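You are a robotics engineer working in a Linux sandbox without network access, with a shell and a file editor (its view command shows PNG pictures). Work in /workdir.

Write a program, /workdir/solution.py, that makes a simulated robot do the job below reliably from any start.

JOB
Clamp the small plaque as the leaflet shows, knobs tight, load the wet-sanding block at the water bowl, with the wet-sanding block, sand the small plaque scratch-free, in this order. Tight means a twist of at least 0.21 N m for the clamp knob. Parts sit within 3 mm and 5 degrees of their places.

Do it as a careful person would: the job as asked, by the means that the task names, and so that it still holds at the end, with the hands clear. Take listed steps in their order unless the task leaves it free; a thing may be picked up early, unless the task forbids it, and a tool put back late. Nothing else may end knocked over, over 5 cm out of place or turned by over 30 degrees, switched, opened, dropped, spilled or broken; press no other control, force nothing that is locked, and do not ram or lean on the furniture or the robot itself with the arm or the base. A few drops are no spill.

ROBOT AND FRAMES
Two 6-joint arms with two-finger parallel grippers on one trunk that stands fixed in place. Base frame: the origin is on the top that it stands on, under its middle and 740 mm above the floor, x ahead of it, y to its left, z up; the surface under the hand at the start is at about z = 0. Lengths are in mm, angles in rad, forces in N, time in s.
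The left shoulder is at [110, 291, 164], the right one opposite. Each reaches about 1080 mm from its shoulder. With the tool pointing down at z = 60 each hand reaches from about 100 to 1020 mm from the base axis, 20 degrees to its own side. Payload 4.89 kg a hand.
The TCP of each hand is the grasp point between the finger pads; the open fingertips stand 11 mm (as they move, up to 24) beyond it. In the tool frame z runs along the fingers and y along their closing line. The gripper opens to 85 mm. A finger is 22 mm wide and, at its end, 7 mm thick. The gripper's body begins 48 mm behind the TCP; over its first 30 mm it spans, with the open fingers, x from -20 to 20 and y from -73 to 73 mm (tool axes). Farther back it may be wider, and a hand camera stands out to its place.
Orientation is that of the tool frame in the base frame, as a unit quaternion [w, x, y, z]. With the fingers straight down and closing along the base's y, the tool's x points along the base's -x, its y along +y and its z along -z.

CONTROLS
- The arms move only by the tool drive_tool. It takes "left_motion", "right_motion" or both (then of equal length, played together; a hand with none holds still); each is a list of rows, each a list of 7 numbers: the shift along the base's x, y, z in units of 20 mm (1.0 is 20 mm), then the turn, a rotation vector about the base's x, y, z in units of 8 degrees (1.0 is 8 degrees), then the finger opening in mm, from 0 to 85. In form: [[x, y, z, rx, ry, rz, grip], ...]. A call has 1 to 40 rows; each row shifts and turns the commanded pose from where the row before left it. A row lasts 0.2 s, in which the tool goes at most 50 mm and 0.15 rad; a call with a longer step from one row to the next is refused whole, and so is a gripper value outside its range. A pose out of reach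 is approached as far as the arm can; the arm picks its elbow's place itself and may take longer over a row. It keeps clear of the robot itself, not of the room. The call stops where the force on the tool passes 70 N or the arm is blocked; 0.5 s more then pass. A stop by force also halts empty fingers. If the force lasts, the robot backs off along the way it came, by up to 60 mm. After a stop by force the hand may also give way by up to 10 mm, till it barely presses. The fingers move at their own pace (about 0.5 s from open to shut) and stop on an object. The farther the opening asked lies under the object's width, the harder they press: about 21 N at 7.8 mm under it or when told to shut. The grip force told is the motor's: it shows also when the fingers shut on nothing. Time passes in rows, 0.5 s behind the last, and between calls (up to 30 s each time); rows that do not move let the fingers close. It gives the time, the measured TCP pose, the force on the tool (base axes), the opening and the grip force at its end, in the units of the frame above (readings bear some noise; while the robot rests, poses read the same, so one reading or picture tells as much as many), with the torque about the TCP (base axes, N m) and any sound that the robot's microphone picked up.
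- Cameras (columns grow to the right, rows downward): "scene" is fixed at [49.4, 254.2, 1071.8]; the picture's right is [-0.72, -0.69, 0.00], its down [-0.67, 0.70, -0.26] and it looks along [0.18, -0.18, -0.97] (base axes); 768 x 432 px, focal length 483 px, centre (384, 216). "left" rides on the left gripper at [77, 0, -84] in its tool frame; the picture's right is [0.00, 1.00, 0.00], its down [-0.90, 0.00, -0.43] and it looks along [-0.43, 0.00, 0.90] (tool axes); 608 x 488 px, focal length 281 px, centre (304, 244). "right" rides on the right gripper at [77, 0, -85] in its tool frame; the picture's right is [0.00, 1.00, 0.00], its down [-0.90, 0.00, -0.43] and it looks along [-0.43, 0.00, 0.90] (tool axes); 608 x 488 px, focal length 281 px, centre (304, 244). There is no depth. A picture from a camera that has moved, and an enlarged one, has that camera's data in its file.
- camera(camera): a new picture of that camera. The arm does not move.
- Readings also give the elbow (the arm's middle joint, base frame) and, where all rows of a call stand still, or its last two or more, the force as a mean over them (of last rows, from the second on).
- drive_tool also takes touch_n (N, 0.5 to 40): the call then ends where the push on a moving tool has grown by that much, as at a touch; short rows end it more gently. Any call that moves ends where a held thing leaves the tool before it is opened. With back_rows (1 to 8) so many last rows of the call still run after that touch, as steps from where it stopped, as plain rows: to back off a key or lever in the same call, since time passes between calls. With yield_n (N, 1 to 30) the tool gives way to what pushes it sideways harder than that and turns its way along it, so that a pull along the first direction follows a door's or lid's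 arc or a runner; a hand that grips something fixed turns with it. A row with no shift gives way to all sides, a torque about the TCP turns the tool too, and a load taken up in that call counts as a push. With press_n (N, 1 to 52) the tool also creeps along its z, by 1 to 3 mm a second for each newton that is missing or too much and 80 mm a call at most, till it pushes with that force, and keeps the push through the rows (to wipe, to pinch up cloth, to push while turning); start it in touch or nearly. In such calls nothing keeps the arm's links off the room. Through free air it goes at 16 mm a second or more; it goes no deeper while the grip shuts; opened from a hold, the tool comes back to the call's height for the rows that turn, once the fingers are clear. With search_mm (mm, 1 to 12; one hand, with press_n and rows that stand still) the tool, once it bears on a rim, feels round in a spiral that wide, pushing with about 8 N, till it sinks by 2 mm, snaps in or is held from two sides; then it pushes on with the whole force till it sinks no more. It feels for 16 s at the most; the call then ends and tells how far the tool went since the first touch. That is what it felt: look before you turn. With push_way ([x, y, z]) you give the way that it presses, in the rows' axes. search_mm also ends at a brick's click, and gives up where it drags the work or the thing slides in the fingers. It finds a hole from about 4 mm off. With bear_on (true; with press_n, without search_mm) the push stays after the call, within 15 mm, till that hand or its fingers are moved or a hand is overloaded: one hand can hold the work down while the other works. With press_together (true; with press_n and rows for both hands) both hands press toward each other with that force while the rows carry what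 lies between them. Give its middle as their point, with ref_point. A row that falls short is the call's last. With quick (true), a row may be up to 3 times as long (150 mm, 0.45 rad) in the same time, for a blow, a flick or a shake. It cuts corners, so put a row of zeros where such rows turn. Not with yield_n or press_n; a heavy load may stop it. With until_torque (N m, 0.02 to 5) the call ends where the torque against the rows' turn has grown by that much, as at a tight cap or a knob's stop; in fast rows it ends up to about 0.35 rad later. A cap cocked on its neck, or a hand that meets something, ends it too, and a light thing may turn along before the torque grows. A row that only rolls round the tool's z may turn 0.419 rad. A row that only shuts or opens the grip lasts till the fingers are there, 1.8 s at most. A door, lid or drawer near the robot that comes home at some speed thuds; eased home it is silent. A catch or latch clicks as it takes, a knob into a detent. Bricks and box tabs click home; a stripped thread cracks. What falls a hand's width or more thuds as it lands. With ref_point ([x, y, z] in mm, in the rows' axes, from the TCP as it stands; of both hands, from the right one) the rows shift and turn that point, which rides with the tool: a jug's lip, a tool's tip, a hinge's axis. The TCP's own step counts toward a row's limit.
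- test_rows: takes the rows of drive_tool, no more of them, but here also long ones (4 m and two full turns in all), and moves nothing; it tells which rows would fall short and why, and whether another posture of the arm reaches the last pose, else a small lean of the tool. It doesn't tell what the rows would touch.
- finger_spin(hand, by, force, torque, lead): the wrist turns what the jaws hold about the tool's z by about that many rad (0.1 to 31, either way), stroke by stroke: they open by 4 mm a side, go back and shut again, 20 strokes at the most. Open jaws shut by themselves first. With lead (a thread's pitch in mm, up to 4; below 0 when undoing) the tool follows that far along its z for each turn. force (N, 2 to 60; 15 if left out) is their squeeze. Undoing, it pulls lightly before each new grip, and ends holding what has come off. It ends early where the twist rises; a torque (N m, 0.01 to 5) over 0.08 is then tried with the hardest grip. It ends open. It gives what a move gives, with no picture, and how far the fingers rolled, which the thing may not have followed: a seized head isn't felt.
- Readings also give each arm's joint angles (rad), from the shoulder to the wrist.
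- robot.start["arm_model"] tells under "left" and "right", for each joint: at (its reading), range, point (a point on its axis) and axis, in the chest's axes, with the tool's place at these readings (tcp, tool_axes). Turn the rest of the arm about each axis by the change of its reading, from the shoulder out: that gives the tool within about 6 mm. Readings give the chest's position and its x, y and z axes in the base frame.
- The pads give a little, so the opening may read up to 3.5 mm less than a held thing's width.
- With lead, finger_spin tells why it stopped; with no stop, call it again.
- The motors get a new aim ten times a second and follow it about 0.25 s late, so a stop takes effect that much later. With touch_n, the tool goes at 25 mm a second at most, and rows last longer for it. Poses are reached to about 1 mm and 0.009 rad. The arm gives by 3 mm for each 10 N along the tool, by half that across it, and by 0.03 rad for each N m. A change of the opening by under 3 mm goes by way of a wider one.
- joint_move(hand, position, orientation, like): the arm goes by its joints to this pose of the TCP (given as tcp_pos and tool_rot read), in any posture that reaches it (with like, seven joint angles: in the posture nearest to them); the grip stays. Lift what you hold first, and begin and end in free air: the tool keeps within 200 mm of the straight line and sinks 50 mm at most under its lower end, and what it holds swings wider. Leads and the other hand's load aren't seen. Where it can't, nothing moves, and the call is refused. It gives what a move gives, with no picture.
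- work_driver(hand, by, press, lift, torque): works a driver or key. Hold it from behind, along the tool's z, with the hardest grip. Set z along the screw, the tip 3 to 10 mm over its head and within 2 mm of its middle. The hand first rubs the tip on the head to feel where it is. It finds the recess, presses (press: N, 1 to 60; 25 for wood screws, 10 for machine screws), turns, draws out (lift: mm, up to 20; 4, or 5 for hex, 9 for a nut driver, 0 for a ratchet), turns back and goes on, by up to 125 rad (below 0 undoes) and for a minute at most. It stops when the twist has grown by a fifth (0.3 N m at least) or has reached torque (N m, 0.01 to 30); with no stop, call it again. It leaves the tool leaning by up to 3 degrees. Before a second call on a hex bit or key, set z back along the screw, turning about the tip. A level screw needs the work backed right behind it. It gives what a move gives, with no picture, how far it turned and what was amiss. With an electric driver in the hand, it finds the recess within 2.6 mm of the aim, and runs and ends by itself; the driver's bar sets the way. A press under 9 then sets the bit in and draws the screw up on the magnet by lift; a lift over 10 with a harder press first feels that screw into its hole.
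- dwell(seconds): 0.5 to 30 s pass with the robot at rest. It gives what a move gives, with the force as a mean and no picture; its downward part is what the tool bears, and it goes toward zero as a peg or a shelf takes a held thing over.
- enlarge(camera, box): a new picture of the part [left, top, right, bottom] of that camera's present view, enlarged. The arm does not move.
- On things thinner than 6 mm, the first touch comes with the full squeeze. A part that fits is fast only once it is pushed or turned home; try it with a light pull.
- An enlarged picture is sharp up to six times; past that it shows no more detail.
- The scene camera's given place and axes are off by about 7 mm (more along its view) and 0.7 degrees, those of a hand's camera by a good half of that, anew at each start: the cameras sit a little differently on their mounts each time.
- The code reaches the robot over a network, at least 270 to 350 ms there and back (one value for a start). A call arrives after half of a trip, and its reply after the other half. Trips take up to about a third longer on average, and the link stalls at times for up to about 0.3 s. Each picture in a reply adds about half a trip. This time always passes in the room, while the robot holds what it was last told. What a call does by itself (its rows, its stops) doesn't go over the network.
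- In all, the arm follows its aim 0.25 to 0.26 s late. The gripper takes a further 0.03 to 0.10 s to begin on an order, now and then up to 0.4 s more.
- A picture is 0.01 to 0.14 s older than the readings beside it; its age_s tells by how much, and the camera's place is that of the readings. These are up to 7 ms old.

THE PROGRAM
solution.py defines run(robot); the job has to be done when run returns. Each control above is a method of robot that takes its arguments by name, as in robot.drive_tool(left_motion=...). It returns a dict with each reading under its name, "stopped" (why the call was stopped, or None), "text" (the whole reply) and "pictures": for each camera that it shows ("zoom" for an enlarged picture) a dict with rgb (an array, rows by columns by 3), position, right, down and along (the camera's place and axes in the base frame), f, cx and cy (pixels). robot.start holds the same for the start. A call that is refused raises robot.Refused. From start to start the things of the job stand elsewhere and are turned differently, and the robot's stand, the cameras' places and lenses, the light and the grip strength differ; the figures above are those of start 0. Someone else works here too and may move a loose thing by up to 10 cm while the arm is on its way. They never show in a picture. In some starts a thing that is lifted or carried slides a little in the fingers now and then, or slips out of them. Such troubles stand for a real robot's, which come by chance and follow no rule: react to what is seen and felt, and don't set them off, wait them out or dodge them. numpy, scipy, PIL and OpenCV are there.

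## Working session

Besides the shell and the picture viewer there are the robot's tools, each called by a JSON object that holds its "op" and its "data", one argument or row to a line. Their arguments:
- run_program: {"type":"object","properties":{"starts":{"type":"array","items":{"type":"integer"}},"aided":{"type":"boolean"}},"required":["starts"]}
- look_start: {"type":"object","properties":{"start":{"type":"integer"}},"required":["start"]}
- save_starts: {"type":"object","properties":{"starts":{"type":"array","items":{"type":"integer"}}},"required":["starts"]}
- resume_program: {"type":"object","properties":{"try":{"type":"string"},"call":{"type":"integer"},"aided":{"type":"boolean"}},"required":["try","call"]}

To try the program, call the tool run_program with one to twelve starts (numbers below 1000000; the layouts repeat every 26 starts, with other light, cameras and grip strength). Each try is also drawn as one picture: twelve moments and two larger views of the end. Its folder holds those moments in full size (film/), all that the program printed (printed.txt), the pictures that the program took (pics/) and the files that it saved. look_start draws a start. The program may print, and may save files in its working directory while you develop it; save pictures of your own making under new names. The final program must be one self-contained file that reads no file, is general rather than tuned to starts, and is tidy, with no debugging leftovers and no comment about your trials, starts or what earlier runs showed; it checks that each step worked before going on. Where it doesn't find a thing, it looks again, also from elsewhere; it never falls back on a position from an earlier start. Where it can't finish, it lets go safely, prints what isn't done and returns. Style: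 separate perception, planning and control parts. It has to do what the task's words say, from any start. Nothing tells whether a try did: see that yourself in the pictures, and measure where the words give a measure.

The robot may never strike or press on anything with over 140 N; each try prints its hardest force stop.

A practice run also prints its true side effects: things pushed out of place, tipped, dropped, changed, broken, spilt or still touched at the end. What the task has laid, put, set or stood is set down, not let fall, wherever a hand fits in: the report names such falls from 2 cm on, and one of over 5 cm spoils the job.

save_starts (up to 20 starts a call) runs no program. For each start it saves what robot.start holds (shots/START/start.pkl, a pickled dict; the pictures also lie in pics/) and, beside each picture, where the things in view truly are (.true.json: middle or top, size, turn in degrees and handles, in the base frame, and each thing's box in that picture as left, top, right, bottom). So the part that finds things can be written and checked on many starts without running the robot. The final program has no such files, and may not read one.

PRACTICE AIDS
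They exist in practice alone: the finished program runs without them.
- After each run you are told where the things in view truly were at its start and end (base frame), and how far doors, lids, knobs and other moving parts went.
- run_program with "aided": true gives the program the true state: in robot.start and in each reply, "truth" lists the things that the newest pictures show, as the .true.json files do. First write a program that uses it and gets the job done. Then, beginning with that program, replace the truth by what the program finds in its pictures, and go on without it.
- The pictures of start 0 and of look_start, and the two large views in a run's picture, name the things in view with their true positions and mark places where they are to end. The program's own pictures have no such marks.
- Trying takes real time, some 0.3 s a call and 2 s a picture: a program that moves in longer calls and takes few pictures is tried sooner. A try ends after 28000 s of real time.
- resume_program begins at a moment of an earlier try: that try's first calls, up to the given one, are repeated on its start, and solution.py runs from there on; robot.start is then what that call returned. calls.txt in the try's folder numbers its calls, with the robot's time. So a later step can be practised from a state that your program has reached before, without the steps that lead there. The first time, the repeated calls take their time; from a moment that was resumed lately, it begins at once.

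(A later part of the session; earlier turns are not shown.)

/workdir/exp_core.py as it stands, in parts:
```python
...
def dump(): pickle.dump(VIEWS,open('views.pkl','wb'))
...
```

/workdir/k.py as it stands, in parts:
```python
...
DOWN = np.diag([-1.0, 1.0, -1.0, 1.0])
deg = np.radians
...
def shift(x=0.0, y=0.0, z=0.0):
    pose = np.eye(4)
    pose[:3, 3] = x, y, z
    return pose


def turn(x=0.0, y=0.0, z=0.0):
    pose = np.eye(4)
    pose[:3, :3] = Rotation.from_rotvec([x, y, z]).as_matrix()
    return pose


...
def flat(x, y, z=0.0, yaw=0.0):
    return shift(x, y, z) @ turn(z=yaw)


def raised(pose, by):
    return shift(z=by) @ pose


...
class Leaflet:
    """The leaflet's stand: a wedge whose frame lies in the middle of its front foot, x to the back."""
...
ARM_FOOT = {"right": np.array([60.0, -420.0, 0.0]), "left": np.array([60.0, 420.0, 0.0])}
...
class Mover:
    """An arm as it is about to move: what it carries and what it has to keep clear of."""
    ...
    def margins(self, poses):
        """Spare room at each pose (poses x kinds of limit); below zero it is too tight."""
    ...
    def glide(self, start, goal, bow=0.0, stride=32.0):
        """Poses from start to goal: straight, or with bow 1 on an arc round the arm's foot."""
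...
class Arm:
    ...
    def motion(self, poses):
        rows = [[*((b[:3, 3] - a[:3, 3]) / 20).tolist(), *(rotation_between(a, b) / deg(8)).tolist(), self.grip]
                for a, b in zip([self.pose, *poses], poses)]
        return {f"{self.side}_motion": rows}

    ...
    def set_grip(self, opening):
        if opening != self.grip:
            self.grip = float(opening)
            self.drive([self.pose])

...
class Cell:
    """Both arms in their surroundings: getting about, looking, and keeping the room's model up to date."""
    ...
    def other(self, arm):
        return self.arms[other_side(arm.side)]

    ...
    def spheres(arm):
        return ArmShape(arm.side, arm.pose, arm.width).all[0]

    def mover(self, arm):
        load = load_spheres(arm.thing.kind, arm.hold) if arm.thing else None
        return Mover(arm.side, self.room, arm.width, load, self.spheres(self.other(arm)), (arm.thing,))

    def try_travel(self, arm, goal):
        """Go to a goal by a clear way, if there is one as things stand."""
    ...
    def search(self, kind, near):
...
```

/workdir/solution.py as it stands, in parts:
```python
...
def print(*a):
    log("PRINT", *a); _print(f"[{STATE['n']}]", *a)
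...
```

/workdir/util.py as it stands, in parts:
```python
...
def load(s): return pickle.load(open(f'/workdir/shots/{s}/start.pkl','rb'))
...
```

```bash
cd /workdir && cat src/g_job.py src/z_dev.py ed.py dv.py layouts.py t11.py
```

```text
# ----------------------------------------------------------------------------
# The job
# ----------------------------------------------------------------------------

KNOB_TORQUE = 0.3
SANDING_FORCE = 10.0


class Job:
    TRIES = 7

    def __init__(self, robot):
        self.cell = Cell(robot)
        self.room = self.cell.room
        self.steps = [
            ("look over the table", self.cell.explore),
            ("measure the jig", self.cell.calibrate),
            ("fit the first jaw", lambda: self.fit_jaw(0)),
            ("fit the second jaw", lambda: self.fit_jaw(np.pi)),
            ("tighten the first knob", lambda: self.fit_knob(0)),
            ("tighten the second knob", lambda: self.fit_knob(np.pi)),
            ("lay the plaque between the jaws", self.fit_plaque),
            ("wet the block and sand the plaque", self.sand)]

    def run(self):
        try:
            while self.steps:
                self.persist(*self.steps[0])
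                del self.steps[0]
        except Failure as failure:
            print(f"Stopped: {failure}. Not done: {'; '.join(name for name, _ in self.steps)}.")
        self.recover()

    def persist(self, name, step):
        """Do a step, and after a setback tidy up and do it again."""
        for _ in range(self.TRIES):
            try:
                return step()
            except Setback as setback:
                print(f"Setback ({name}): {setback}.")
                self.recover(setback)
        raise Failure(f"could not {name}")

    def recover(self, setback=None):
        """Leave both hands empty and clear of the things, and look for what has gone astray."""
        lost = setback.thing if isinstance(setback, Missing) else None
        for arm in self.cell.arms.values():
            try:
                if arm.holding:
                    self.rise(arm)
                    self.put_down(arm, arm.origin)
            except Setback as trouble:
                print(f"While putting back: {trouble}.")
            if arm.thing and not arm.holding:
                lost, arm.thing = arm.thing, None
                self.room.things.remove(lost)
            try:
                self.rise(arm)
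            except Setback as trouble:
                print(f"While drawing back: {trouble}.")
        if lost and setback:
            self.cell.search(lost.kind, lost.pose[:2, 3])

    @staticmethod
    def rise(arm):
        """Draw a hand straight up to where it is clear of all things."""
        lowest = (arm.pose @ arm.hold)[2, 3] if arm.thing else arm.pose[2, 3] - 45
        if lowest < CARRY_HEIGHT - 3:
            arm.move(raised(arm.pose, CARRY_HEIGHT - lowest))

    def fetch(self, kind, stages):
        """Take a loose thing of a kind in a way that suits the stages it is to go through. Gives the arm."""
        for _ in range(5):
            things = self.cell.loose(kind)
            plans = [plan for thing in things for plan in transfer_plans(self.room, thing, stages)]
            relays = [] if plans else [plan for thing in things
                                       for plan in relay_plans(self.room, self.cell.views, thing, stages)]
            if not plans + relays:
                self.room.things.remove(things[0])
                raise Setback(f"no hand can get at the {kind.name}")
            plan = min(plans + relays, key=lambda plan: plan.cost + distance(plan.thing.pose, plan.stops[0]) / 400)
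            arm = self.cell.arms[plan.side]
            if self.take(arm, plan):
                if plans:
                    return arm
                self.put_down(arm, plan.stops[0])
        raise Setback(f"the {kind.name} could not be taken")

    def take(self, arm, plan):
        """Grip and lift a thing. Gives False if it does not lie as planned."""
        thing = plan.thing
        self.cell.make_way(arm, plan.poses)
        arm.set_grip(OPENING[thing.kind])
        self.cell.travel(arm, raised(thing.pose @ plan.grasp, LOOK_HEIGHT))
        if self.cell.confirm(arm, thing) > 15:
            return False
        goal = thing.pose @ plan.grasp
        if lone_mover(arm.side, self.room, thing).margin([goal, raised(goal, 45)]) < 0:
            return False
        arm.settle(raised(goal, 45), 1.5)
        touched = arm.lower(goal, 6)
        if touched or self.cell.confirm(arm, thing) > 4:
            self.rise(arm)
            return False
        arm.settle(thing.pose @ plan.grasp, 1.0)
        arm.set_grip(0)
        arm.thing, arm.origin, arm.hold = thing, thing.pose, centred(inv(arm.pose) @ thing.pose)
        if not arm.holding:
            arm.let_go()
            raise Setback(f"the fingers did not close on the {thing.kind.name}")
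        self.rise(arm)
        return True

    def bring(self, arm, stage):
        """Carry the held thing over the best of a stage's choices, and look how it is held. Gives that choice."""
        grasp = inv(arm.hold)
        cost, stop, poses = best_choice(lone_mover(arm.side, self.room, arm.thing, grasp), stage, grasp, arm.pose)
        if not np.isfinite(cost):
            raise Setback(f"the {arm.thing.kind.name} cannot be brought to its place as it is held")
        if self.cell.mover(arm).margins(poses)[:, 3].min() < 0:
            self.cell.make_way(arm, poses)
        self.cell.travel(arm, carried(stop) @ grasp)
        self.cell.check_hold(arm)
        return stop

    def touch_down(self, arm, place, above):
        """Lower the held thing from a height over a place till it bears. Gives its height over that place."""
        goal = place @ inv(arm.hold)
        arm.settle(raised(goal, above))
        arm.lower(raised(goal, -8), 3)
        return (arm.pose @ arm.hold)[2, 3] - place[2, 3]

    def put_down(self, arm, place):
        self.cell.travel(arm, carried(place) @ inv(arm.hold))
        self.cell.check_hold(arm)
        self.touch_down(arm, place, 55)
        arm.let_go()
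        self.rise(arm)

    def insert(self, arm, seat, above, force, tolerance):
        """Feel the held part into its seat, from a height at which it is still free."""
        def height():
            return (arm.pose @ arm.hold)[2, 3] - seat[2, 3]

        def seated():
            return height() < tolerance

        for search in (3, 4, 5):
            self.touch_down(arm, seat, above)
            arm.press(force, search_mm=search)
            if not seated() and arm.thing.kind is PLAQUE:
                arm.press(force, wiggle(seat, raised(seat @ inv(arm.hold), height())))
            if not seated():
                arm.press(force, search_mm=search)
            if seated():
                return
            self.rise(arm)
            self.cell.check_hold(arm)
        raise Setback(f"the {arm.thing.kind.name} does not go into its place")

    def verify(self, arm, thing, seat):
        """Draw back from a fitted part and look that it sits in its place."""
        arm.move(raised(arm.pose, LOOK_HEIGHT))
        fit = fit_pose([self.cell.look(arm)], thing.kind, seat, ANYHOW, reaches=(5, 3, 2))
        thing.pose, thing.loose = seat, False

    def fit_jaw(self, end):
        stage = jaw_seats(self.cell.jig, end)
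        arm = self.fetch(JAW, [stage])
        jaw, seat = arm.thing, self.bring(arm, stage)
        self.insert(arm, seat, STUD_TOP + 6 - seat[2, 3], 8, 4)
        arm.let_go()
        self.verify(arm, jaw, seat)

    def fit_knob(self, end):
        stage = knob_seats(self.cell.jig, end)
        arm = self.fetch(KNOB, [stage])
        knob, seat = arm.thing, self.bring(arm, stage)
        self.insert(arm, raised(seat, THREAD_LENGTH), 16, 6, 3)
        arm.let_go()
        axis = flat(*seat[:2, 3], arm.pose[2, 3], yaw_and_tilt(arm.pose)[0]) @ DOWN
        arm.settle(axis)
        for _ in range(6):
            stopped = arm.spin(KNOB_TORQUE)
            if stopped:
                break
        if "rose to the torque" not in (stopped or ""):
            raise Failure(f"the knob did not come tight ({stopped})")
        self.verify(arm, knob, seat)

    def fit_plaque(self):
        stage = plaque_seats(self.cell.jig)
        arm = self.fetch(PLAQUE, [stage])
        plaque, seat = arm.thing, self.bring(arm, stage)
        self.insert(arm, seat, 18, 8, 2.5)
        arm.let_go()
        self.verify(arm, plaque, seat)

    def sand(self):
        bowl = self.cell.loose(BOWL)[0]
        stage = sanding_poses(self.cell.jig)
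        arm = self.fetch(BLOCK, [dips(bowl.pose), stage])
        self.wet(arm, bowl)
        middle = self.bring(arm, stage)
        if abs(self.touch_down(arm, middle, 15)) > 6:
            raise Setback("the block does not meet the plaque's top")
        start = arm.pose
        arm.press(SANDING_FORCE, sanding_path(self.cell.jig, start, 2))
        self.rise(arm)
        self.put_down(arm, arm.origin)
        views = list(self.cell.look_from((arm.side, self.cell.jig[:2, 3], 150, deg(yaw)) for yaw in (0, 180)))
        print("haze", haze_share(views, plaque_seats(self.cell.jig)[0][0]))

    def wet(self, arm, bowl):
        """Dip the held block to the bowl's floor."""
        for _ in range(3):
            dip = self.bring(arm, dips(bowl.pose))
            if self.cell.confirm(arm, bowl) < 15:
                break
        if abs(self.touch_down(arm, dip, 55)) > 8:
            raise Setback("the block does not meet the bowl's floor")
        self.cell.link.call("dwell", seconds=2)
        self.rise(arm)


def run(robot):
    Job(robot).run()


# ---- development only
import pickle, time, traceback, sys
np.set_printoptions(precision=1, suppress=True, linewidth=220)
LOG = []; SAVED = []; STATE = {"n": 0, "truth": {}}
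def log(*a):
    LOG.append(" ".join(str(x) for x in a))
def ps(p):
    y, t = yaw_and_tilt(p) if p[2, 2] < 0 else (yaw_of(p), Rotation.from_matrix((turn(z=-yaw_of(p)) @ p)[:3, :3]).as_rotvec())
    return f"({p[0,3]:.1f},{p[1,3]:.1f},{p[2,3]:.1f}|{np.degrees(y):.1f}|{np.degrees(t[0]):.1f},{np.degrees(t[1]):.1f})"
_print = print
def print(*a):
    log("PRINT", *a); _print(f"[{STATE['n']}]", *a)
_call = Link.call
def call(self, control, **k):
    STATE["n"] += 1
    r = _call(self, control, **k)
    side = k.get("hand") or k.get("camera") or ("left" if "left_motion" in k else "right")
    opts = {a: b for a, b in k.items() if "motion" not in a and a != "push_way"}
    rows = len(k.get(side + "_motion", []))
    if control == "camera":
        STATE["pic"] = r["pictures"][side]
        if r.get("truth"): STATE["truth"] = r["truth"]
        log(STATE["n"], "camera", side)
    elif control == "test_rows":
        if "would fall short" in r["text"] or STATE["n"] < 3: log(STATE["n"], "test", side, r["text"][:300].replace("\n", " | "))
    else:
        extra = " | ".join(l for l in r["text"].split("\n") if not l.startswith(("left_", "right_", "chest", "t:", "stops so far")) and "joints allow" not in l)
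        w, x, y, z = r[side + "_tool_rot"]
        p = shift(*r[side + "_tcp_pos"]) @ turn(*Rotation.from_quat([x, y, z, w]).as_rotvec())
        log(STATE["n"], f"t{r['t']:.0f}", control[:5], side[0], rows, opts or "", ps(p), "f", r[side + "_wrist_force"], "w", r[side + "_width"], extra[:230].replace("; the commanded pose now lies on the row's line, as far along as the tool got", "").replace("; the commanded pose is now the measured one", ""))
    return r
Link.call = call
_view_of = Cell.view_of
def view_of(self, arm, picture):
    v = _view_of(self, arm, picture)
    v.n = STATE["n"]
    ok, jpg = cv2.imencode(".png", np.asarray(picture["rgb"])[..., ::-1])
    SAVED.append(dict(n=STATE["n"], side=arm.side, png=jpg, pic={a: b for a, b in picture.items() if a != "rgb"}, camera=v.camera, hidden=np.packbits(v.hidden),
                      tool=arm.pose, mount=arm.mount, width=arm.width, truth=STATE["truth"], held=arm.thing and arm.thing.kind.name, hold=arm.hold, jig=getattr(self, "jig", None),
                      by=sys._getframe(2).f_code.co_name, things=[(t.kind.name, t.pose, t.loose) for t in self.room.things]))
    return v
Cell.view_of = view_of
def true_of(kind, pose):
    c = [t for t in (STATE["truth"] or []) if t["name"].split()[-1] == kind.name.split()[-1]]
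    if not c: return ""
    t = min(c, key=lambda t: np.hypot(*(pose[:2, 3] - t["centre"][:2])))
    return f"true {t['centre']} {t.get('yaw')} {t.get('tilt', '')} mid {apply(pose, [0, 0, kind.size[2] / 2])}"
_fit_pose = fit_pose
def fit_pose(views, kind, pose, *a, **k):
    f = _fit_pose(views, kind, pose, *a, **k)
    by = sys._getframe(1).f_code.co_name
    if by in ("check_hold", "verify"):
        log("  fit", by, kind.name, ps(pose), "->", ps(f.pose), f"seen {f.seen:.2f} sup {f.support:.2f}", true_of(kind, f.pose))
    return f
_fit_lying = fit_lying
def fit_lying(view, kind, pose):
    f = _fit_lying(view, kind, pose)
    if sys._getframe(1).f_code.co_name == "confirm":
        log("  fit confirm", kind.name, ps(pose), "->", ps(f.pose), f"seen {f.seen:.2f} sup {f.support:.2f}", true_of(kind, f.pose))
    return f
_calibrate = calibrate
def calibrate(views, jig):
    e, f = _calibrate(views, jig)
    log("  calib", len(views), e[:3, 3], 1000 * Rotation.from_matrix(e[:3, :3]).as_rotvec(), ps(f.pose), f"{f.seen:.2f} {f.support:.2f}")
    return e, f
def traced(cls, name):
    old = getattr(cls, name)
    def new(self, *a, **k):
        log(">>", name, *[x.side if isinstance(x, Arm) else x.name if isinstance(x, Kind) else f"{x.thing.kind.name} cost {x.cost:.1f} grasp {ps(x.grasp)}" if isinstance(x, Plan) else x if isinstance(x, (str, bool)) else "" for x in a])
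        r = old(self, *a, **k)
        if name in ("explore", "search"): log("  things", [(t.kind.name, ps(t.pose)) for t in self.room.things], "wall", self.room.wall, "leaflet", ps(self.room.leaflet.pose), self.room.leaflet.doubt)
        return r
    setattr(cls, name, new)
for c, names in ((Cell, ("explore", "search", "make_way")), (Job, ("persist", "take", "bring", "put_down", "insert"))):
    for n in names: traced(c, n)
_run = run
def run(robot):
    t0 = time.process_time()
    try:
        _run(robot)
    except Exception:
        print(traceback.format_exc()[-900:])
    finally:
        _print("calls", STATE["n"], "cpu", round(time.process_time() - t0))
        open("log.txt", "w").write("\n".join(LOG) + "\n")
        pickle.dump(SAVED, open("views.pkl", "wb"))
import glob
def sub(a,b):
    hits=[p for p in sorted(glob.glob('/workdir/src/*.py')) if a in open(p).read()]
    if len(hits)!=1 or open(hits[0]).read().count(a)!=1:
        print('!! SUB FAILED',len(hits),repr(a[:70])); return
    s=open(hits[0]).read(); open(hits[0],'w').write(s.replace(a,b))
def between(a,b,new):
    """replace from the start of a up to (not including) b"""
    hits=[p for p in sorted(glob.glob('/workdir/src/*.py')) if a in open(p).read()]
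    if len(hits)!=1: print('!! BETWEEN FAILED',len(hits),repr(a[:70])); return
    s=open(hits[0]).read(); i=s.index(a); j=s.index(b,i+1) if b else len(s)
    open(hits[0],'w').write(s[:i]+new+s[j:])
from k import *
import pickle,glob,sys
from util import mont
np.set_printoptions(precision=2,suppress=True,linewidth=200)
def views(run): return pickle.load(open(f'/workdir/runs/{run}/views.pkl','rb'))
def rgb(w): return cv2.imdecode(w['png'],1)[...,::-1]
def mk(w):
    v=View({**w['pic'],'rgb':rgb(w)},w['camera']); h,wd=v.hidden.shape
    v.hidden=np.unpackbits(w['hidden'])[:h*wd].reshape(h,wd).copy(); return v
KINDS={k.name.split()[-1]:k for k in (JAW,KNOB,PLAQUE,BLOCK,BOWL)}
def truths(w,kind):
    out=[]
    for t in w['truth'] or []:
        if t['name'].split()[-1]==kind.name.split()[-1]:
            out.append(flat(*t['centre'],deg(t.get('yaw',0)))@shift(z=-{JAW:6,KNOB:10,PLAQUE:9,BLOCK:21,BOWL:22}[kind]))
    return out
def draw(w,items=(),mask=True,layer=None,rng=None):
    v=mk(w); im=rgb(w)[...,::-1].copy()
    if layer:
        L=v.layers[layer]; im=cv2.cvtColor((np.clip((L-rng[0])/(rng[1]-rng[0]),0,1)*255).astype('uint8'),cv2.COLOR_GRAY2BGR)
    if mask:
        c,_=cv2.findContours(v.hidden,cv2.RETR_LIST,cv2.CHAIN_APPROX_NONE); cv2.drawContours(im,c,-1,(0,0,255),1)
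    for kind,pose in items:
        for p in v.project(apply(pose,kind.silhouette(apply(inv(pose),v.camera[:3,3]))[0])): 
            if np.abs(p).max()<2000: cv2.circle(im,(int(round(p[0])),int(round(p[1]))),1,(0,255,0),-1)
    cv2.putText(im,f"{w['n']} {w['by']}",(5,18),0,.6,(0,255,255),2)
    return im
_views=views
def views(run):
    V=_views(run)
    for side in SIDES:
        L=[w for w in V if w['side']==side]
        E=[inv(camera_pose(w['pic']))@w['camera'] for w in L]
        for w in L: w['camera']=camera_pose(w['pic'])@E[-1]
    return V
def views(run,recal=True):
    V=_views(run)
    for side in SIDES:
        L=[w for w in V if w['side']==side]
        for w in L: w['camera']=w['tool']@L[0]['mount']
        C=[w for w in L if w['by']=='look_from' and w['things'] and w['jig'] is None]
        if len(C)<3: continue
        J=[p for n,p,l in C[0]['things'] if n=='jig'][0]
        e,f=calibrate([mk(w) for w in C],J)
        if VERB: print(run,side,len(C),e[:3,3],1000*Rotation.from_matrix(e[:3,:3]).as_rotvec(),f.pose[:2,3],np.degrees(yaw_of(f.pose)).round(2),round(f.support,2))
        for w in L: w['camera']=w['camera']@e
    return V
VERB=False
from k import *
from util import load,truth
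import pickle,glob
NAMES={'jig jaw':JAW,'clamp knob':KNOB,'small plaque':PLAQUE,'wet-sanding block':BLOCK,'water bowl':BOWL}
SH={8:50,10:100,20:100,7:200,13:200,25:200,11:300,24:300}; XS={12:-50,15:-100}
def layout(s):
    T=truth(s)
    for f in glob.glob(f'runs/016_start{s}/views.pkl'):
        T=list({(t['name'],*t['centre']):t for t in T+[t for w in pickle.load(open(f,'rb')) for t in w['truth']]}.values())
    sh=SH.get(s,0)
    things=[Thing(NAMES[t['name']],flat(*t['centre'][:2],0,deg(t.get('yaw',0)))) for t in T if t['name'] in NAMES]
    L=[t for t in T if 'leaflet' in t['name']]
    c,y=(L[0]['centre'],deg(L[0]['yaw']+90)) if L else ((600,150+sh),0)
    lf=Leaflet(flat(c[0],c[1],0,y)@shift(-96),10)
    jig=flat(293+XS.get(s,0),105+sh,0,deg(90))
    return Room(556+sh,lf,things+[Thing(JIG,jig,False)]),jig
from layouts import *
import k,time,sys
k.bare_table=lambda *a:True
def pr(p): return f"{p.side[0]}{p.cost:.1f}"
for s in (map(int,sys.argv[1:]) if sys.argv[1:] else range(26)):
    room,jig=layout(s); t0=time.time(); out=[]
    def of(kind): return [t for t in room.things if t.kind is kind and t.loose]
    def do(th,stages,tag):
        P=transfer_plans(room,th,stages)
        if P: out.append(tag+':'+pr(P[0])); return P[0]
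        t1=time.time(); P=relay_plans(room,[],th,stages)
        if not P: out.append(tag+':NONE'); return
        th.pose=P[0].stops[0]; Q=transfer_plans(room,th,stages)
        out.append(f"{tag}:relay({pr(P[0])} {th.pose[:2,3].round()} {time.time()-t1:.0f}s)>{pr(Q[0])}"); return Q[0]
    for kind,seats in((JAW,jaw_seats),(KNOB,knob_seats)):
        for th,end in zip(sorted(of(kind),key=lambda t:-t.pose[1,3]),(0,np.pi)):
            p=do(th,[seats(jig,end)],kind.name[-4:])
            th.pose=seats(jig,end)[0][0]; th.loose=False
    for th in of(PLAQUE):
        do(th,[plaque_seats(jig)],'plaq'); th.pose=plaque_seats(jig)[0][0]; th.loose=False
    b=of(BLOCK)[0]
    p=do(b,[dips(of(BOWL)[0].pose),sanding_poses(jig)],'block')
    print(s,f'{time.time()-t0:.0f}s',*out,'lean',round(np.degrees(np.linalg.norm(yaw_and_tilt(p.grasp)[1]))) if p else '')
```

View /workdir/start0/pics/000_scene.png

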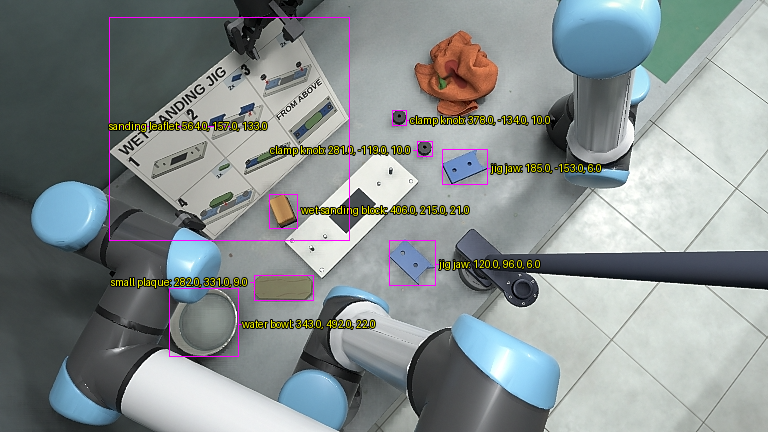

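```bash
cd /workdir && ls runs | tail -40; ls runs/019_start15 runs/019_start15/film; cat runs/019_start15/log.txt | cut -c1-260 | tail -60; ls runs/020*; cat runs/020*/printed.txt | cut -c1-250 | head -60
```

```text
003_start7
004_start0
005_start0
006_start0
007_start0
008_start0
009_start0
010_start0
011_start0
012_start0
013_start0
014_start0
015_start0
016_start0
016_start1
016_start11
016_start12
016_start13
016_start15
016_start17
016_start2
016_start24
016_start4
016_start7
016_start8
017_start0
017_start1
018_start0
018_start1
019_start0
019_start1
019_start11
019_start15
019_start2
019_start24
019_start3
019_start7
020_start15
runs/019_start15:
calls.txt
film
film.png
log.txt
pics
printed.txt
solution.py
views.pkl

runs/019_start15/film:
00_0s.png
01_18s.png
02_54s.png
03_86s.png
04_109s.png
05_133s.png
06_161s.png
07_198s.png
08_233s.png
09_413s.png
10_580s.png
11_678s.png
185 t633 drive r 2  (13.3,283.1,92.3|1.5|0.1,-12.1) f [0.0, -0.3, 0.5] w 70.2 right hand out of reach, approached as far as the arm can: row 1 (row 1: the arm would meet the robot's body; short by 11.0 mm and 0.0 rad)
PRINT Setback (lay the plaque between the jaws): the right hand does not get to its place.
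186 t635 drive r 3  (15.4,284.0,116.0|1.5|0.1,-12.1) f [-0.2, -0.3, 0.6] w 70.2 
>> take right plaque cost 2.4 grasp (-22.3,0.0,26.5|0.0|0.0,-12.0)
>> make_way right 
187 camera right
  fit confirm plaque (37.0,284.9,0.0|1.5|0.0,0.0) -> (36.7,284.8,0.0|1.5|0.0,0.0) seen 1.00 sup 0.96 true [36.0, 285.0, 9.0] -178.0 0 mid [ 36.7 284.8   9. ]
188 t637 drive r 4  (14.8,283.2,92.8|1.5|0.1,-12.1) f [0.1, 0.3, 0.1] w 70.2 right hand out of reach, approached as far as the arm can: row 3 (row 3: the arm would meet the robot's body; short by 10.0 mm and 0.0 rad)
189 t638 drive r 2  (14.8,283.3,93.1|1.5|0.1,-12.1) f [-0.3, 0.3, 0.1] w 70.2 right hand out of reach, approached as far as the arm can: row 1 (row 1: the arm would meet the robot's body; short by 11.0 mm and 0.0 rad)
190 t640 drive r 2  (14.8,283.3,93.0|1.5|0.1,-12.1) f [0.0, 0.0, 0.5] w 70.2 right hand out of reach, approached as far as the arm can: row 1 (row 1: the arm would meet the robot's body; short by 10.0 mm and 0.0 rad)
191 t641 drive r 2  (14.8,283.3,93.0|1.5|0.1,-12.1) f [-0.2, -0.1, 1.0] w 70.2 right hand out of reach, approached as far as the arm can: row 1 (row 1: the arm would meet the robot's body; short by 11.0 mm and 0.0 rad)
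192 t642 drive r 2  (14.8,283.3,93.0|1.5|0.1,-12.1) f [-0.9, -0.1, -0.9] w 70.2 right hand out of reach, approached as far as the arm can: row 1 (row 1: the arm would meet the robot's body; short by 11.0 mm and 0.0 rad)
PRINT Setback (lay the plaque between the jaws): the right hand does not get to its place.
193 t643 drive r 2  (14.4,283.7,116.9|1.5|0.1,-12.1) f [0.3, -0.6, 0.5] w 70.2 
>> take right plaque cost 2.4 grasp (-22.3,0.0,26.5|0.0|0.0,-12.0)
>> make_way right 
194 camera right
  fit confirm plaque (36.7,284.8,0.0|1.5|0.0,0.0) -> (36.6,284.8,0.0|1.5|0.0,0.0) seen 1.00 sup 0.97 true [36.0, 285.0, 9.0] -178.0 0 mid [ 36.6 284.8   9. ]
195 t646 drive r 4  (15.6,285.2,94.6|1.5|0.1,-12.1) f [0.1, 0.7, 0.5] w 70.2 right hand out of reach, approached as far as the arm can: row 3 (row 3: the arm would meet the robot's body; short by 11.0 mm and 0.0 rad)
196 t647 drive r 2  (15.6,285.2,94.7|1.5|0.1,-12.1) f [0.5, -0.1, 0.3] w 70.2 right hand out of reach, approached as far as the arm can: row 1 (row 1: the arm would meet the robot's body; short by 12.0 mm and 0.0 rad)
197 t648 drive r 2  (15.6,285.2,94.6|1.5|0.1,-12.1) f [0.4, 0.0, -0.4] w 70.2 right hand out of reach, approached as far as the arm can: row 1 (row 1: the arm would meet the robot's body; short by 12.0 mm and 0.0 rad)
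198 t649 drive r 2  (15.6,285.2,94.6|1.5|0.1,-12.1) f [0.4, -0.2, -0.2] w 70.2 right hand out of reach, approached as far as the arm can: row 1 (row 1: the arm would meet the robot's body; short by 11.0 mm and 0.0 rad)
199 t650 drive r 2  (15.6,285.2,94.7|1.5|0.1,-12.1) f [0.4, -0.1, -0.2] w 70.2 right hand out of reach, approached as far as the arm can: row 1 (row 1: the arm would meet the robot's body; short by 11.0 mm and 0.0 rad)
PRINT Setback (lay the plaque between the jaws): the right hand does not get to its place.
200 t651 drive r 2  (16.5,284.8,115.9|1.5|0.1,-12.1) f [-0.4, 0.5, 0.4] w 70.2 
>> take right plaque cost 2.4 grasp (-22.3,0.0,26.5|0.0|0.0,-12.0)
>> make_way right 
202 t653 drive r 1  (13.4,284.3,115.8|1.5|0.1,-12.1) f [-1.1, 0.1, 0.3] w 70.2 
203 camera right
  fit confirm plaque (36.6,284.8,0.0|1.5|0.0,0.0) -> (36.5,284.8,0.0|1.5|0.0,0.0) seen 1.00 sup 0.98 true [36.0, 285.0, 9.0] -178.0 0 mid [ 36.5 284.8   9. ]
204 t655 drive r 4  (14.3,284.3,94.0|1.5|-0.3,-11.7) f [0.2, -0.3, 0.3] w 70.2 right hand out of reach, approached as far as the arm can: row 3 (row 3: the arm would meet the robot's body; short by 9.0 mm and 0.0 rad)
205 t656 drive r 2  (14.1,284.1,93.9|1.5|-0.3,-11.6) f [0.1, -0.4, 0.6] w 70.2 right hand out of reach, approached as far as the arm can: row 1 (row 1: the arm would meet the robot's body; short by 11.0 mm and 0.0 rad)
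206 t658 drive r 2  (14.1,284.1,93.9|1.5|-0.3,-11.6) f [0.4, 0.3, 0.2] w 70.2 right hand out of reach, approached as far as the arm can: row 1 (row 1: the arm would meet the robot's body; short by 11.0 mm and 0.0 rad)
207 t659 drive r 2  (14.1,284.1,93.9|1.5|-0.3,-11.6) f [0.6, -0.1, -0.5] w 70.2 right hand out of reach, approached as far as the arm can: row 1 (row 1: the arm would meet the robot's body; short by 11.0 mm and 0.0 rad)
208 t660 drive r 2  (14.1,284.1,93.9|1.5|-0.3,-11.6) f [0.1, 0.2, -0.3] w 70.2 right hand out of reach, approached as far as the arm can: row 1 (row 1: the arm would meet the robot's body; short by 11.0 mm and 0.0 rad)
PRINT Setback (lay the plaque between the jaws): the right hand does not get to its place.
209 t661 drive r 2  (14.0,283.6,116.6|1.5|-0.3,-11.6) f [0.4, 0.3, -0.5] w 70.2 
>> take right plaque cost 2.4 grasp (-22.3,0.0,26.5|0.0|0.0,-12.0)
>> make_way right 
210 camera right
  fit confirm plaque (36.5,284.8,0.0|1.5|0.0,0.0) -> (36.8,284.6,0.0|1.5|0.0,0.0) seen 1.00 sup 0.96 true [36.0, 285.0, 9.0] -178.0 0 mid [ 36.8 284.6   9. ]
211 t664 drive r 4  (15.7,283.1,94.1|1.5|-0.0,-12.1) f [0.1, -1.1, 0.1] w 70.2 right hand out of reach, approached as far as the arm can: row 3 (row 3: the arm would meet the robot's body; short by 11.0 mm and 0.0 rad)
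212 t665 drive r 2  (15.6,283.1,94.0|1.5|-0.0,-12.1) f [-1.0, -0.9, 0.9] w 70.2 right hand out of reach, approached as far as the arm can: row 1 (row 1: the arm would meet the robot's body; short by 12.0 mm and 0.0 rad)
213 t666 drive r 2  (15.6,283.1,94.0|1.5|-0.0,-12.1) f [-0.3, 0.0, 0.3] w 70.2 right hand out of reach, approached as far as the arm can: row 1 (row 1: the arm would meet the robot's body; short by 12.0 mm and 0.0 rad)
214 t667 drive r 2  (15.6,283.1,94.0|1.5|-0.0,-12.1) f [0.3, 0.0, -0.1] w 70.2 right hand out of reach, approached as far as the arm can: row 1 (row 1: the arm would meet the robot's body; short by 10.0 mm and 0.0 rad)
215 t668 drive r 2  (15.6,283.1,94.0|1.5|-0.0,-12.1) f [-1.2, 1.1, 0.4] w 70.2 right hand out of reach, approached as far as the arm can: row 1 (row 1: the arm would meet the robot's body; short by 11.0 mm and 0.0 rad)
PRINT Setback (lay the plaque between the jaws): the right hand does not get to its place.
216 t670 drive r 2  (15.3,282.7,115.8|1.5|0.1,-12.1) f [-0.6, -0.8, -1.6] w 70.2 
>> take right plaque cost 2.4 grasp (-22.3,0.0,26.5|0.0|0.0,-12.0)
>> make_way right 
217 camera right
  fit confirm plaque (36.8,284.6,0.0|1.5|0.0,0.0) -> (36.8,284.5,0.0|1.5|0.0,0.0) seen 1.00 sup 0.96 true [36.0, 285.0, 9.0] -178.0 0 mid [ 36.8 284.5   9. ]
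218 t672 drive r 4  (15.8,282.5,93.5|1.5|-0.0,-12.1) f [-0.4, 0.3, -0.1] w 70.2 right hand out of reach, approached as far as the arm can: row 3 (row 3: the arm would meet the robot's body; short by 12.0 mm and 0.0 rad)
219 t673 drive r 2  (15.8,282.5,93.7|1.5|-0.0,-12.1) f [-0.7, 0.4, -1.2] w 70.2 right hand out of reach, approached as far as the arm can: row 1 (row 1: the arm would meet the robot's body; short by 11.0 mm and 0.0 rad)
220 t674 drive r 2  (15.8,282.5,93.7|1.5|-0.0,-12.1) f [0.3, 0.8, -0.1] w 70.2 right hand out of reach, approached as far as the arm can: row 1 (row 1: the arm would meet the robot's body; short by 11.0 mm and 0.0 rad)
221 t676 drive r 2  (15.8,282.5,93.7|1.5|-0.0,-12.1) f [-0.1, -0.9, 0.5] w 70.2 right hand out of reach, approached as far as the arm can: row 1 (row 1: the arm would meet the robot's body; short by 12.0 mm and 0.0 rad)
222 t677 drive r 2  (15.8,282.5,93.7|1.5|-0.0,-12.1) f [0.4, -0.6, 0.1] w 70.2 right hand out of reach, approached as far as the arm can: row 1 (row 1: the arm would meet the robot's body; short by 11.0 mm and 0.0 rad)
PRINT Setback (lay the plaque between the jaws): the right hand does not get to its place.
223 t678 drive r 2  (14.6,282.6,116.5|1.5|0.1,-12.1) f [0.2, 0.2, 0.5] w 70.2 
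PRINT Stopped: could not lay the plaque between the jaws. Not done: lay the plaque between the jaws; wet the block and sand the plaque.
calls.txt
film
film.png
pics
printed.txt
solution.py
park True [91.]
go True
-36 -34 [26. 21.] ok 12
-36 -24 [52. 20.] ok 11
-36 -12 [66. 18.] (row 9: the arm would meet the robot's body; short by 20.0 mm and 0.0 rad; no clear p 9
-36 0 [68. 10.] (row 7: the arm would meet the robot's body; short by 7.0 mm and 0.0 rad; no clear po 8
-36 12 [71.  0.] (row 6: the arm would meet the other arm; short by 20.0 mm and 0.0 rad; no clear post 9
-18 -34 [36. 12.] (row 10: the arm would meet the robot's body; short by 20.0 mm and 0.0 rad; no clear  12
-18 -24 [60. 11.] (row 9: the arm would meet the robot's body; short by 21.0 mm and 0.0 rad; no clear p 11
-18 -12 [65. 10.] (row 6: the arm would meet the robot's body; short by 5.0 mm and 0.0 rad; no clear po 9
-18 0 [68.  0.] (row 2: the arm would meet the other arm; short by 3.0 mm and 0.0 rad; no clear postu 8
0 -34 [47.  6.] (row 9: the arm would meet the robot's body; short by 10.0 mm and 0.0 rad; no clear p 12
0 -24 [59.  5.] (row 8: the arm would meet the robot's body; short by 9.0 mm and 0.0 rad; no clear po 11
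0 -12 [65. -0.] (row 3: the arm would meet the other arm; short by 6.0 mm and 0.017 rad; no clear pos 9
18 -34 [51.  2.] (row 8: the arm would meet the other arm; short by 18.0 mm and 0.0 rad; no clear post 12
18 -24 [58. -1.] (row 5: the arm would meet the other arm; short by 8.0 mm and 0.052 rad; no clear pos 11
36 -34 [49. -3.] (row 6: the arm would meet the other arm; short by 13.0 mm and 0.087 rad; no clear po 12
park True [-1.]
go False
```

```bash
cd /workdir && cat > v/exp1.py <<'EOF'

import re, pickle
def run(robot):
    cell = Cell(robot); cell.room.leaflet = Leaflet(shift(480), np.inf)
    L, R = cell.arms["left"], cell.arms["right"]
    out = []
    def probe(arm, centre, tag):
        for th in (-130, -100, -70, -40, -10) if tag != "pole" else (-70, -20, 20, 70):
            for yaw in (0, 45, 90, 135, 180, 225, 270, 315):
                for lean in (0, 24, -24):
                    d = np.array([np.cos(deg(th)), np.sin(deg(th))])
                    poses = [flat(*(centre + r * d), 4, deg(yaw)) @ turn(y=deg(lean)) @ DOWN @ shift(z=-20) for r in np.arange(260, 60, -7.0)]
                    m = Mover(arm.side, cell.room, 70., None, cell.spheres(cell.other(arm))).margins(poses)
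                    if m[0, :4].min() < 5: continue
                    mv = cell.mover(arm)
                    lead = mv.glide(arm.pose, raised(poses[0], 150))
                    lead = lead[::-(1 + len(lead) // 9)][::-1]
                    t = robot.test_rows(**arm.motion(lead + poses))["text"]
                    g = re.search(r"row (\d+): ([^;]*); short by ([\d.]+)", t)
                    k = int(g.group(1)) - 1 - len(lead) if g else None
                    out.append((tag, th, yaw, lean, k, g and g.group(2), g and g.group(3), poses, m, cell.spheres(cell.other(arm))))
    L.set_grip(70); R.set_grip(70)
    print(cell.try_travel(L, flat(193, 491, 680, deg(90)) @ DOWN), cell.try_travel(R, flat(250, 150, 250, deg(0)) @ DOWN))
    probe(R, ARM_FOOT["left"][:2], "other")
    print(cell.try_travel(R, flat(400, -400, 350, deg(0)) @ DOWN), cell.try_travel(L, flat(330, 330, 250, deg(0)) @ DOWN))
    probe(L, ARM_FOOT["left"][:2], "own")
    probe(L, np.zeros(2), "pole")
    pickle.dump(out, open("probe.pkl", "wb"))
    print(len(out))
EOF
cat k.py v/exp1.py > solution.py
```

```text
(no output)
```

{"op": "run_program", "data": {
  "starts": [11]
}}

```text
start 11: the program ran to its end; ended at 73 s after 175 calls; force stops 0; side effects: none; picture: runs/021_start11/film.png
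truly, at the start (base frame, mm): small plaque middle [280.0, 655.0, 9.0], turned -20.0 degrees; jig jaw middle [289.0, 148.0, 6.0], turned -13.0 degrees; jig jaw middle [150.0, 299.0, 6.0], turned -21.0 degrees; clamp knob middle [439.0, 207.0, 10.0], turned 121.0 degrees; clamp knob middle [524.0, 194.0, 10.0], turned 148.0 degrees; wet-sanding block middle [396.0, 652.0, 21.0], turned 65.0 degrees; water bowl middle [102.0, 666.0, 22.0], turned 170.0 degrees; orange t-shirt middle [353.0, -17.0, 31.0]
truly, at the end (base frame, mm): small plaque middle [280.0, 655.0, 9.0], turned -20.0 degrees; jig jaw middle [289.0, 148.0, 6.0], turned -13.0 degrees; clamp knob middle [439.0, 207.0, 10.0], turned 121.0 degrees; clamp knob middle [524.0, 194.0, 10.0], turned 148.0 degrees; wet-sanding block middle [396.0, 652.0, 21.0], turned 65.0 degrees; water bowl middle [102.0, 666.0, 22.0], turned 170.0 degrees; sanding leaflet middle [579.0, 472.0, 133.0], turned -99.0 degrees; orange t-shirt middle [353.0, -17.0, 31.0]
True False
True True
162
```

```bash
cd /workdir && cat > v/t21.py <<'EOF'
from k import *
import pickle
np.set_printoptions(precision=0,suppress=True,linewidth=200)
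O=pickle.load(open('runs/021_start11/probe.pkl','rb'))
for tag in ('other','own','pole'):
    L=[o for o in O if o[0]==tag]; print(tag,len(L), 'neg',sum(o[4] is not None and o[4]<1 for o in L))
    col={'other':3,'own':1,'pole':2}[tag]
    s=''
    for _,th,yaw,lean,k,why,short,poses,m,oth in L:
        if k is None: s+=f'[{th} {yaw} {lean} never] '; continue
        if k<1: continue
        s+=f'[{th} {yaw} {lean}: r{260-7*k} {m[k,col]:.0f}{"" if m[k,:4].argmin()==col else "*"} {why[-9:]}] '
    print(s)
EOF
PYTHONPATH=. python v/t21.py
```

```text
Traceback (most recent call last):
  File "/workdir/v/t21.py", line 1, in <module>
    from k import *
  File "/workdir/k.py", line 10, in <module>
    import cv2
ModuleNotFoundError: No module named 'cv2'
```

```bash
cd /workdir && cp v/t21.py t21.py && python t21.py
```

```text
other 75 neg 45
[-130 0 0: r141 12 ot's body] [-130 45 0: r127 12 other arm] [-130 90 0: r141 19 ot's body] [-130 135 0: r162 17 ot's body] [-130 180 0: r141 -13 ot's body] [-130 180 -24: r169 8 ot's body] [-130 225 0: r169 -2 other arm] [-130 315 0: r162 17 ot's body] [-100 0 24: r162 15 ot's body] [-100 135 -24: r127 1 ot's body] [-100 180 -24: r162 15 ot's body] [-100 315 24: r127 -6 ot's body] [-100 315 -24: r176 21 ot's body] [-70 0 24: r155 -4 ot's body] [-70 0 -24: r162 10 ot's body] [-70 45 -24: r232 101* ot's body] [-70 90 -24: r99 -4 ot's body] [-70 135 -24: r106 -1 ot's body] [-70 180 -24: r155 -4 ot's body] [-70 270 24: r120 -6 other arm] [-70 315 24: r120 -17 other arm] [-40 0 24: r176 -6 other arm] [-40 45 -24: r169 25 ot's body] [-40 90 -24: r127 4 ot's body] [-40 135 -24: r127 13 other arm] [-40 180 -24: r176 8 other arm] [-40 270 24: r190 6 other arm] [-40 315 24: r183 -10 other arm] [-10 135 -24: r204 2 other arm] [-10 180 -24: r211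 2 other arm] 
own 41 neg 7
[-130 0 -24: r162 24* ot's body] [-130 45 -24: r127 29* ot's body] [-130 180 24: r169 30* ot's body] [-100 0 24: r225 -14 ot's body] [-100 0 -24: r218 24* ot's body] [-100 45 -24: r141 23* ot's body] [-100 180 24: r218 24* ot's body] [-100 225 24: r148 12* ot's body] [-100 270 24: r127 -26 ot's body] [-100 315 24: r190 7 ot's body] [-70 0 24: r197 -6 ot's body] [-70 45 -24: r190 26* ot's body] [-70 90 -24: r127 22* ot's body] [-70 180 -24: r169 27* ot's body] [-70 225 24: r190 26* ot's body] [-70 270 24: r134 -6* ot's body] [-70 315 24: r155 -6 ot's body] [-40 0 24: r169 -0 ot's body] [-40 45 24: r204 -23 ot's body] [-40 90 -24: r162 24* ot's body] [-40 135 -24: r120 24* ot's body] [-40 225 -24: r190 26* ot's body] [-40 270 24: r169 30* ot's body] [-40 315 24: r127 -19 ot's body] [-10 0 24: r120 -34 ot's body] [-10 45 24: r183 -0 ot's body] [-10 90 24: r225 -14 ot's body] [-10 90 -24: r218 24* ot's body] [-10 135 -24: r141 23* ot's body] [-10 180 -24: r120 25* ot's body] [-10 225 -24: r176 51* shoulder)] [-10 270 24: r218 24* ot's body] [-10 270 -24: r225 28* ot's body] [-10 315 24: r141 5* ot's body] 
pole 46 neg 0
[-20 0 0: r92 -19 ot's body] [-20 0 24 never] [-20 0 -24: r148 -9 ot's body] [-20 45 0: r92 -0 ot's body] [-20 45 24: r85 -4 ot's body] [-20 45 -24: r120 9 ot's body] [-20 90 0: r99 5 ot's body] [-20 90 24: r120 18 ot's body] [-20 90 -24: r92 1 ot's body] [-20 135 0: r64 -3 ot's body] [-20 135 24: r106 14 ot's body] [-20 180 0: r64 0 ot's body] [-20 180 24: r148 3 ot's body] [-20 180 -24 never] [-20 225 0: r92 -0 ot's body] [-20 225 24: r120 9 ot's body] [-20 225 -24: r85 -4 ot's body] [-20 270 0: r99 5 ot's body] [-20 270 24: r92 1 ot's body] [-20 270 -24: r120 18 ot's body] [-20 315 0: r64 -25 ot's body] [-20 315 24 never] [-20 315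 -24: r92 -3 ot's body] [20 0 0: r85 -25 ot's body] [20 0 24 never] [20 0 -24: r127 -21 ot's body] [20 45 0: r64 -25 ot's body] [20 45 24 never] [20 45 -24: r106 -10 ot's body] [20 90 0: r99 5 ot's body] [20 90 24: r85 -6 ot's body] [20 90 -24: r120 18 ot's body] [20 180 0: r64 0 ot's body] [20 180 24: r113 -2 ot's body] [20 180 -24 never] [20 225 0: r64 -3 ot's body] [20 225 24: r113 9 ot's body] [20 225 -24 never] [20 270 0: r99 5 ot's body] [20 270 24: r120 18 ot's body] [20 270 -24: r85 -6 ot's body] [20 315 0: r92 -0 ot's body] [20 315 24: r85 -4 ot's body] [70 90 -24: r120 -21 ot's body] [70 270 24: r113 11 ot's body] [70 315 24: r120 18 ot's body] 
```

```bash
cd /workdir && grep -n "persist tighten the first" -A42 runs/019_start0/log.txt | cut -c1-330; grep -h "finge" runs/019_start*/log.txt | sed 's/.*w [0-9.]* //' | cut -c1-200 | sort | uniq -c | sort -rn | head -20
```

```text
110:>> persist tighten the first knob 
111->> take right clamp knob cost 0.0 grasp (0.0,0.0,31.0|120.0|0.0,0.0)
112->> make_way right 
113-111 t219 drive r 1  (295.7,-15.7,126.1|-90.3|0.5,0.3) f [0.5, -0.2, 0.8] w 52.4 
114-113 t226 drive r 28  (281.9,-119.5,120.1|112.7|-0.3,0.1) f [0.9, 0.5, -0.3] w 52.4 
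115-114 camera right
116-  fit confirm clamp knob (280.3,-118.7,0.0|-7.3|0.0,0.0) -> (281.9,-118.7,0.0|-4.1|0.0,0.0) seen 1.00 sup 1.00 true [281.0, -119.0, 10.0] 140.0 0 mid [ 281.9 -118.7   10. ]
117-115 t228 drive r 4  (281.3,-118.9,76.7|112.6|0.1,0.3) f [0.1, -0.1, -0.8] w 52.4 
118-116 t233 drive r 19 {'touch_n': 6} (281.7,-118.5,31.7|112.6|0.2,-0.3) f [0.3, 0.2, -0.3] w 52.4 
119-117 camera right
120-  fit confirm clamp knob (281.9,-118.7,0.0|-7.3|0.0,0.0) -> (281.4,-118.9,0.0|-8.2|0.0,0.0) seen 1.00 sup 1.00 true [281.0, -119.0, 10.0] 140.0 0 mid [ 281.4 -118.9   10. ]
121-118 t234 drive r 1  (280.7,-119.2,29.9|113.1|0.1,0.3) f [0.4, -0.8, -0.6] w 52.4 
122-119 t236 drive r 1  (282.5,-119.1,30.8|112.5|-0.2,-0.4) f [0.4, -0.2, 0.0] w 52.4 
123-120 t236 drive r 1  (280.3,-118.8,30.5|112.6|-0.0,0.3) f [1.3, 0.1, -0.3] w 52.4 
124-121 t238 drive r 1  (282.0,-118.8,31.5|112.6|0.1,0.3) f [0.6, -0.3, -0.5] w 52.4 
125-122 t239 drive r 1  (281.9,-118.6,31.4|112.6|0.2,-0.1) f [-0.1, -0.3, 0.2] w 30.3 
126-123 t242 drive r 7  (282.9,-118.6,103.6|112.6|0.2,-0.1) f [0.4, -0.4, -0.2] w 30.3 
127->> bring right 
128-125 t245 drive r 11  (292.9,228.5,104.2|119.9|-0.0,0.3) f [-0.3, -0.1, -0.4] w 30.3 
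129-126 camera right
130-  fit check_hold clamp knob (293.0,228.3,72.8|0.0|-0.2,-0.4) -> (292.8,228.9,72.3|0.0|0.7,0.1) seen 0.61 sup 1.00 true [293.0, 228.0, 83.0] 147.0 1 mid [292.8 228.8  82.3]
131->> insert right    
132-127 t247 drive r 2  (296.2,229.2,83.5|120.3|0.2,0.5) f [-0.3, 0.4, 0.3] w 30.3 
133-128 t248 drive r 1  (294.4,229.5,83.9|119.7|-0.1,1.0) f [0.6, -0.3, -0.7] w 30.3 
134-129 t249 drive r 1  (295.6,228.7,82.6|120.3|0.6,1.1) f [0.3, 0.3, -0.3] w 30.3 
135-130 t250 drive r 1  (294.5,229.1,83.5|119.8|0.2,0.5) f [-0.1, 0.4, 0.3] w 30.3 
136-131 t253 drive r 10 {'touch_n': 3} (295.2,229.0,67.1|120.3|0.2,0.5) f [0.4, 0.4, 0.3] w 30.0 stopped in row 8 (right hand): the force on the tool changed by as much as was asked
137-132 t270 drive r 3 {'press_n': 6, 'search_mm': 3} (295.2,228.8,66.4|120.5|0.2,0.3) f [-11.1, 10.5, 5.1] w 29.7 the right tool went since the first touch: [0.1, -0.1, -0.5]
138-133 t272 drive r 1  (295.2,228.8,66.4|120.5|0.2,0.3) f [0.4, 0.2, -0.5] w 52.1 
139-134 t273 drive r 1  (298.0,224.6,64.5|120.0|0.1,0.8) f [0.2, 0.1, -0.3] w 52.1 
140-135 t274 drive r 1  (295.0,228.6,65.8|120.9|-0.1,-0.1) f [-0.1, 0.6, -0.3] w 52.1 
141-136 t275 drive r 1  (294.7,229.3,67.0|120.4|-0.1,-0.1) f [-0.1, 0.1, 0.8] w 52.1 
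142-137 t336 finge r 0 {'hand': 'right', 'by': 31, 'force': 15, 'torque': 0.3, 'lead': 1.25} (295.1,228.5,63.9|-89.7|-0.2,0.3) f [0.1, -0.3, -0.2] w 45.0 fingers rolled: 19.373 | strokes: 7
143-138 t397 finge r 0 {'hand': 'right', 'by': 31, 'force': 15, 'torque': 0.3, 'lead': 1.25} (294.7,228.8,62.3|-89.5|0.9,0.1) f [-0.1, 0.5, -1.1] w 45.0 fingers rolled: 15.708 | strokes: 6
144-139 t422 finge r 0 {'hand': 'right', 'by': 31, 'force': 15, 'torque': 0.3, 'lead': 1.25} (295.3,228.8,62.1|-32.9|0.2,-0.7) f [-0.6, -0.3, -0.6] w 44.9 fingers rolled: 2.601 | strokes: 3 | stopped: the twist at the wrist rose to the torque asked for
145-140 t424 drive r 8  (295.6,228.3,153.4|-32.9|0.2,-0.7) f [0.3, 0.5, -0.3] w 44.9 
146-141 camera right
147-  fit verify clamp knob (294.8,229.0,28.0|0.1|0.0,0.0) -> (294.5,229.6,29.9|0.1|-1.7,-0.8) seen 1.00 sup 1.00 true [295.0, 229.0, 38.0] 125.0 0 mid [294.4 229.8  39.9]
148->> persist tighten the second knob 
149->> take right clamp knob cost 0.0 grasp (0.0,0.0,31.0|150.0|0.0,0.0)
150->> make_way right 
151-142 t426 drive r 1  (295.6,228.2,153.0|-32.9|0.2,-0.7) f [0.6, 0.5, 0.4] w 51.9 
152-144 t433 drive r 27  (381.6,-135.5,119.7|160.9|-0.2,-0.0) f [-0.8, 0.7, -0.4] w 51.9 
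     10 fingers rolled: 15.708 | strokes: 6
      4 fingers rolled: 19.373 | strokes: 7
      2 head pan, tilt: [0.761, 0.993] | fingers rolled: 18.85 | strokes: 7
      2 fingers rolled: 2.531 | strokes: 3 | stopped: the twist at the wrist rose to the torque asked for
      2 fingers rolled: 17.628 | strokes: 7
      2 fingers rolled: 17.279 | strokes: 7
      2 fingers rolled: 16.581 | strokes: 6
      1 head pan, tilt: [1.007, 1.014] | fingers rolled: 4.992 | strokes: 4 | stopped: the twist at the wrist rose to the torque asked for
      1 head pan, tilt: [1.007, 1.014] | fingers rolled: 18.85 | strokes: 7
      1 head pan, tilt: [1.007, 1.014] | fingers rolled: 18.326 | strokes: 7
      1 head pan, tilt: [1.007, 1.014] | fingers rolled: 17.279 | strokes: 7
      1 head pan, tilt: [1.007, 1.014] | fingers rolled: 15.708 | strokes: 6
      1 head pan, tilt: [1.007, 1.014] | fingers rolled: 0.96 | strokes: 2 | stopped: the twist at the wrist rose to the torque asked for
      1 head pan, tilt: [0.761, 0.993] | fingers rolled: 3.211 | strokes: 4 | stopped: the twist at the wrist rose to the torque asked for
      1 head pan, tilt: [0.761, 0.993] | fingers rolled: 18.5 | strokes: 7
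      1 head pan, tilt: [0.761, 0.993] | fingers rolled: 15.708 | strokes: 6
      1 head pan, tilt: [0.761, 0.993] | fingers rolled: 0.733 | strokes: 2 | stopped: the twist at the wrist rose to the torque asked for
      1 fingers rolled: 5.69 | strokes: 5 | stopped: the twist at the wrist rose to the torque asked for
      1 fingers rolled: 5.428 | strokes: 4 | stopped: the twist at the wrist rose to the torque asked for
      1 fingers rolled: 5.219 | strokes: 4 | stopped: the twist at the wrist rose to the torque asked for
```

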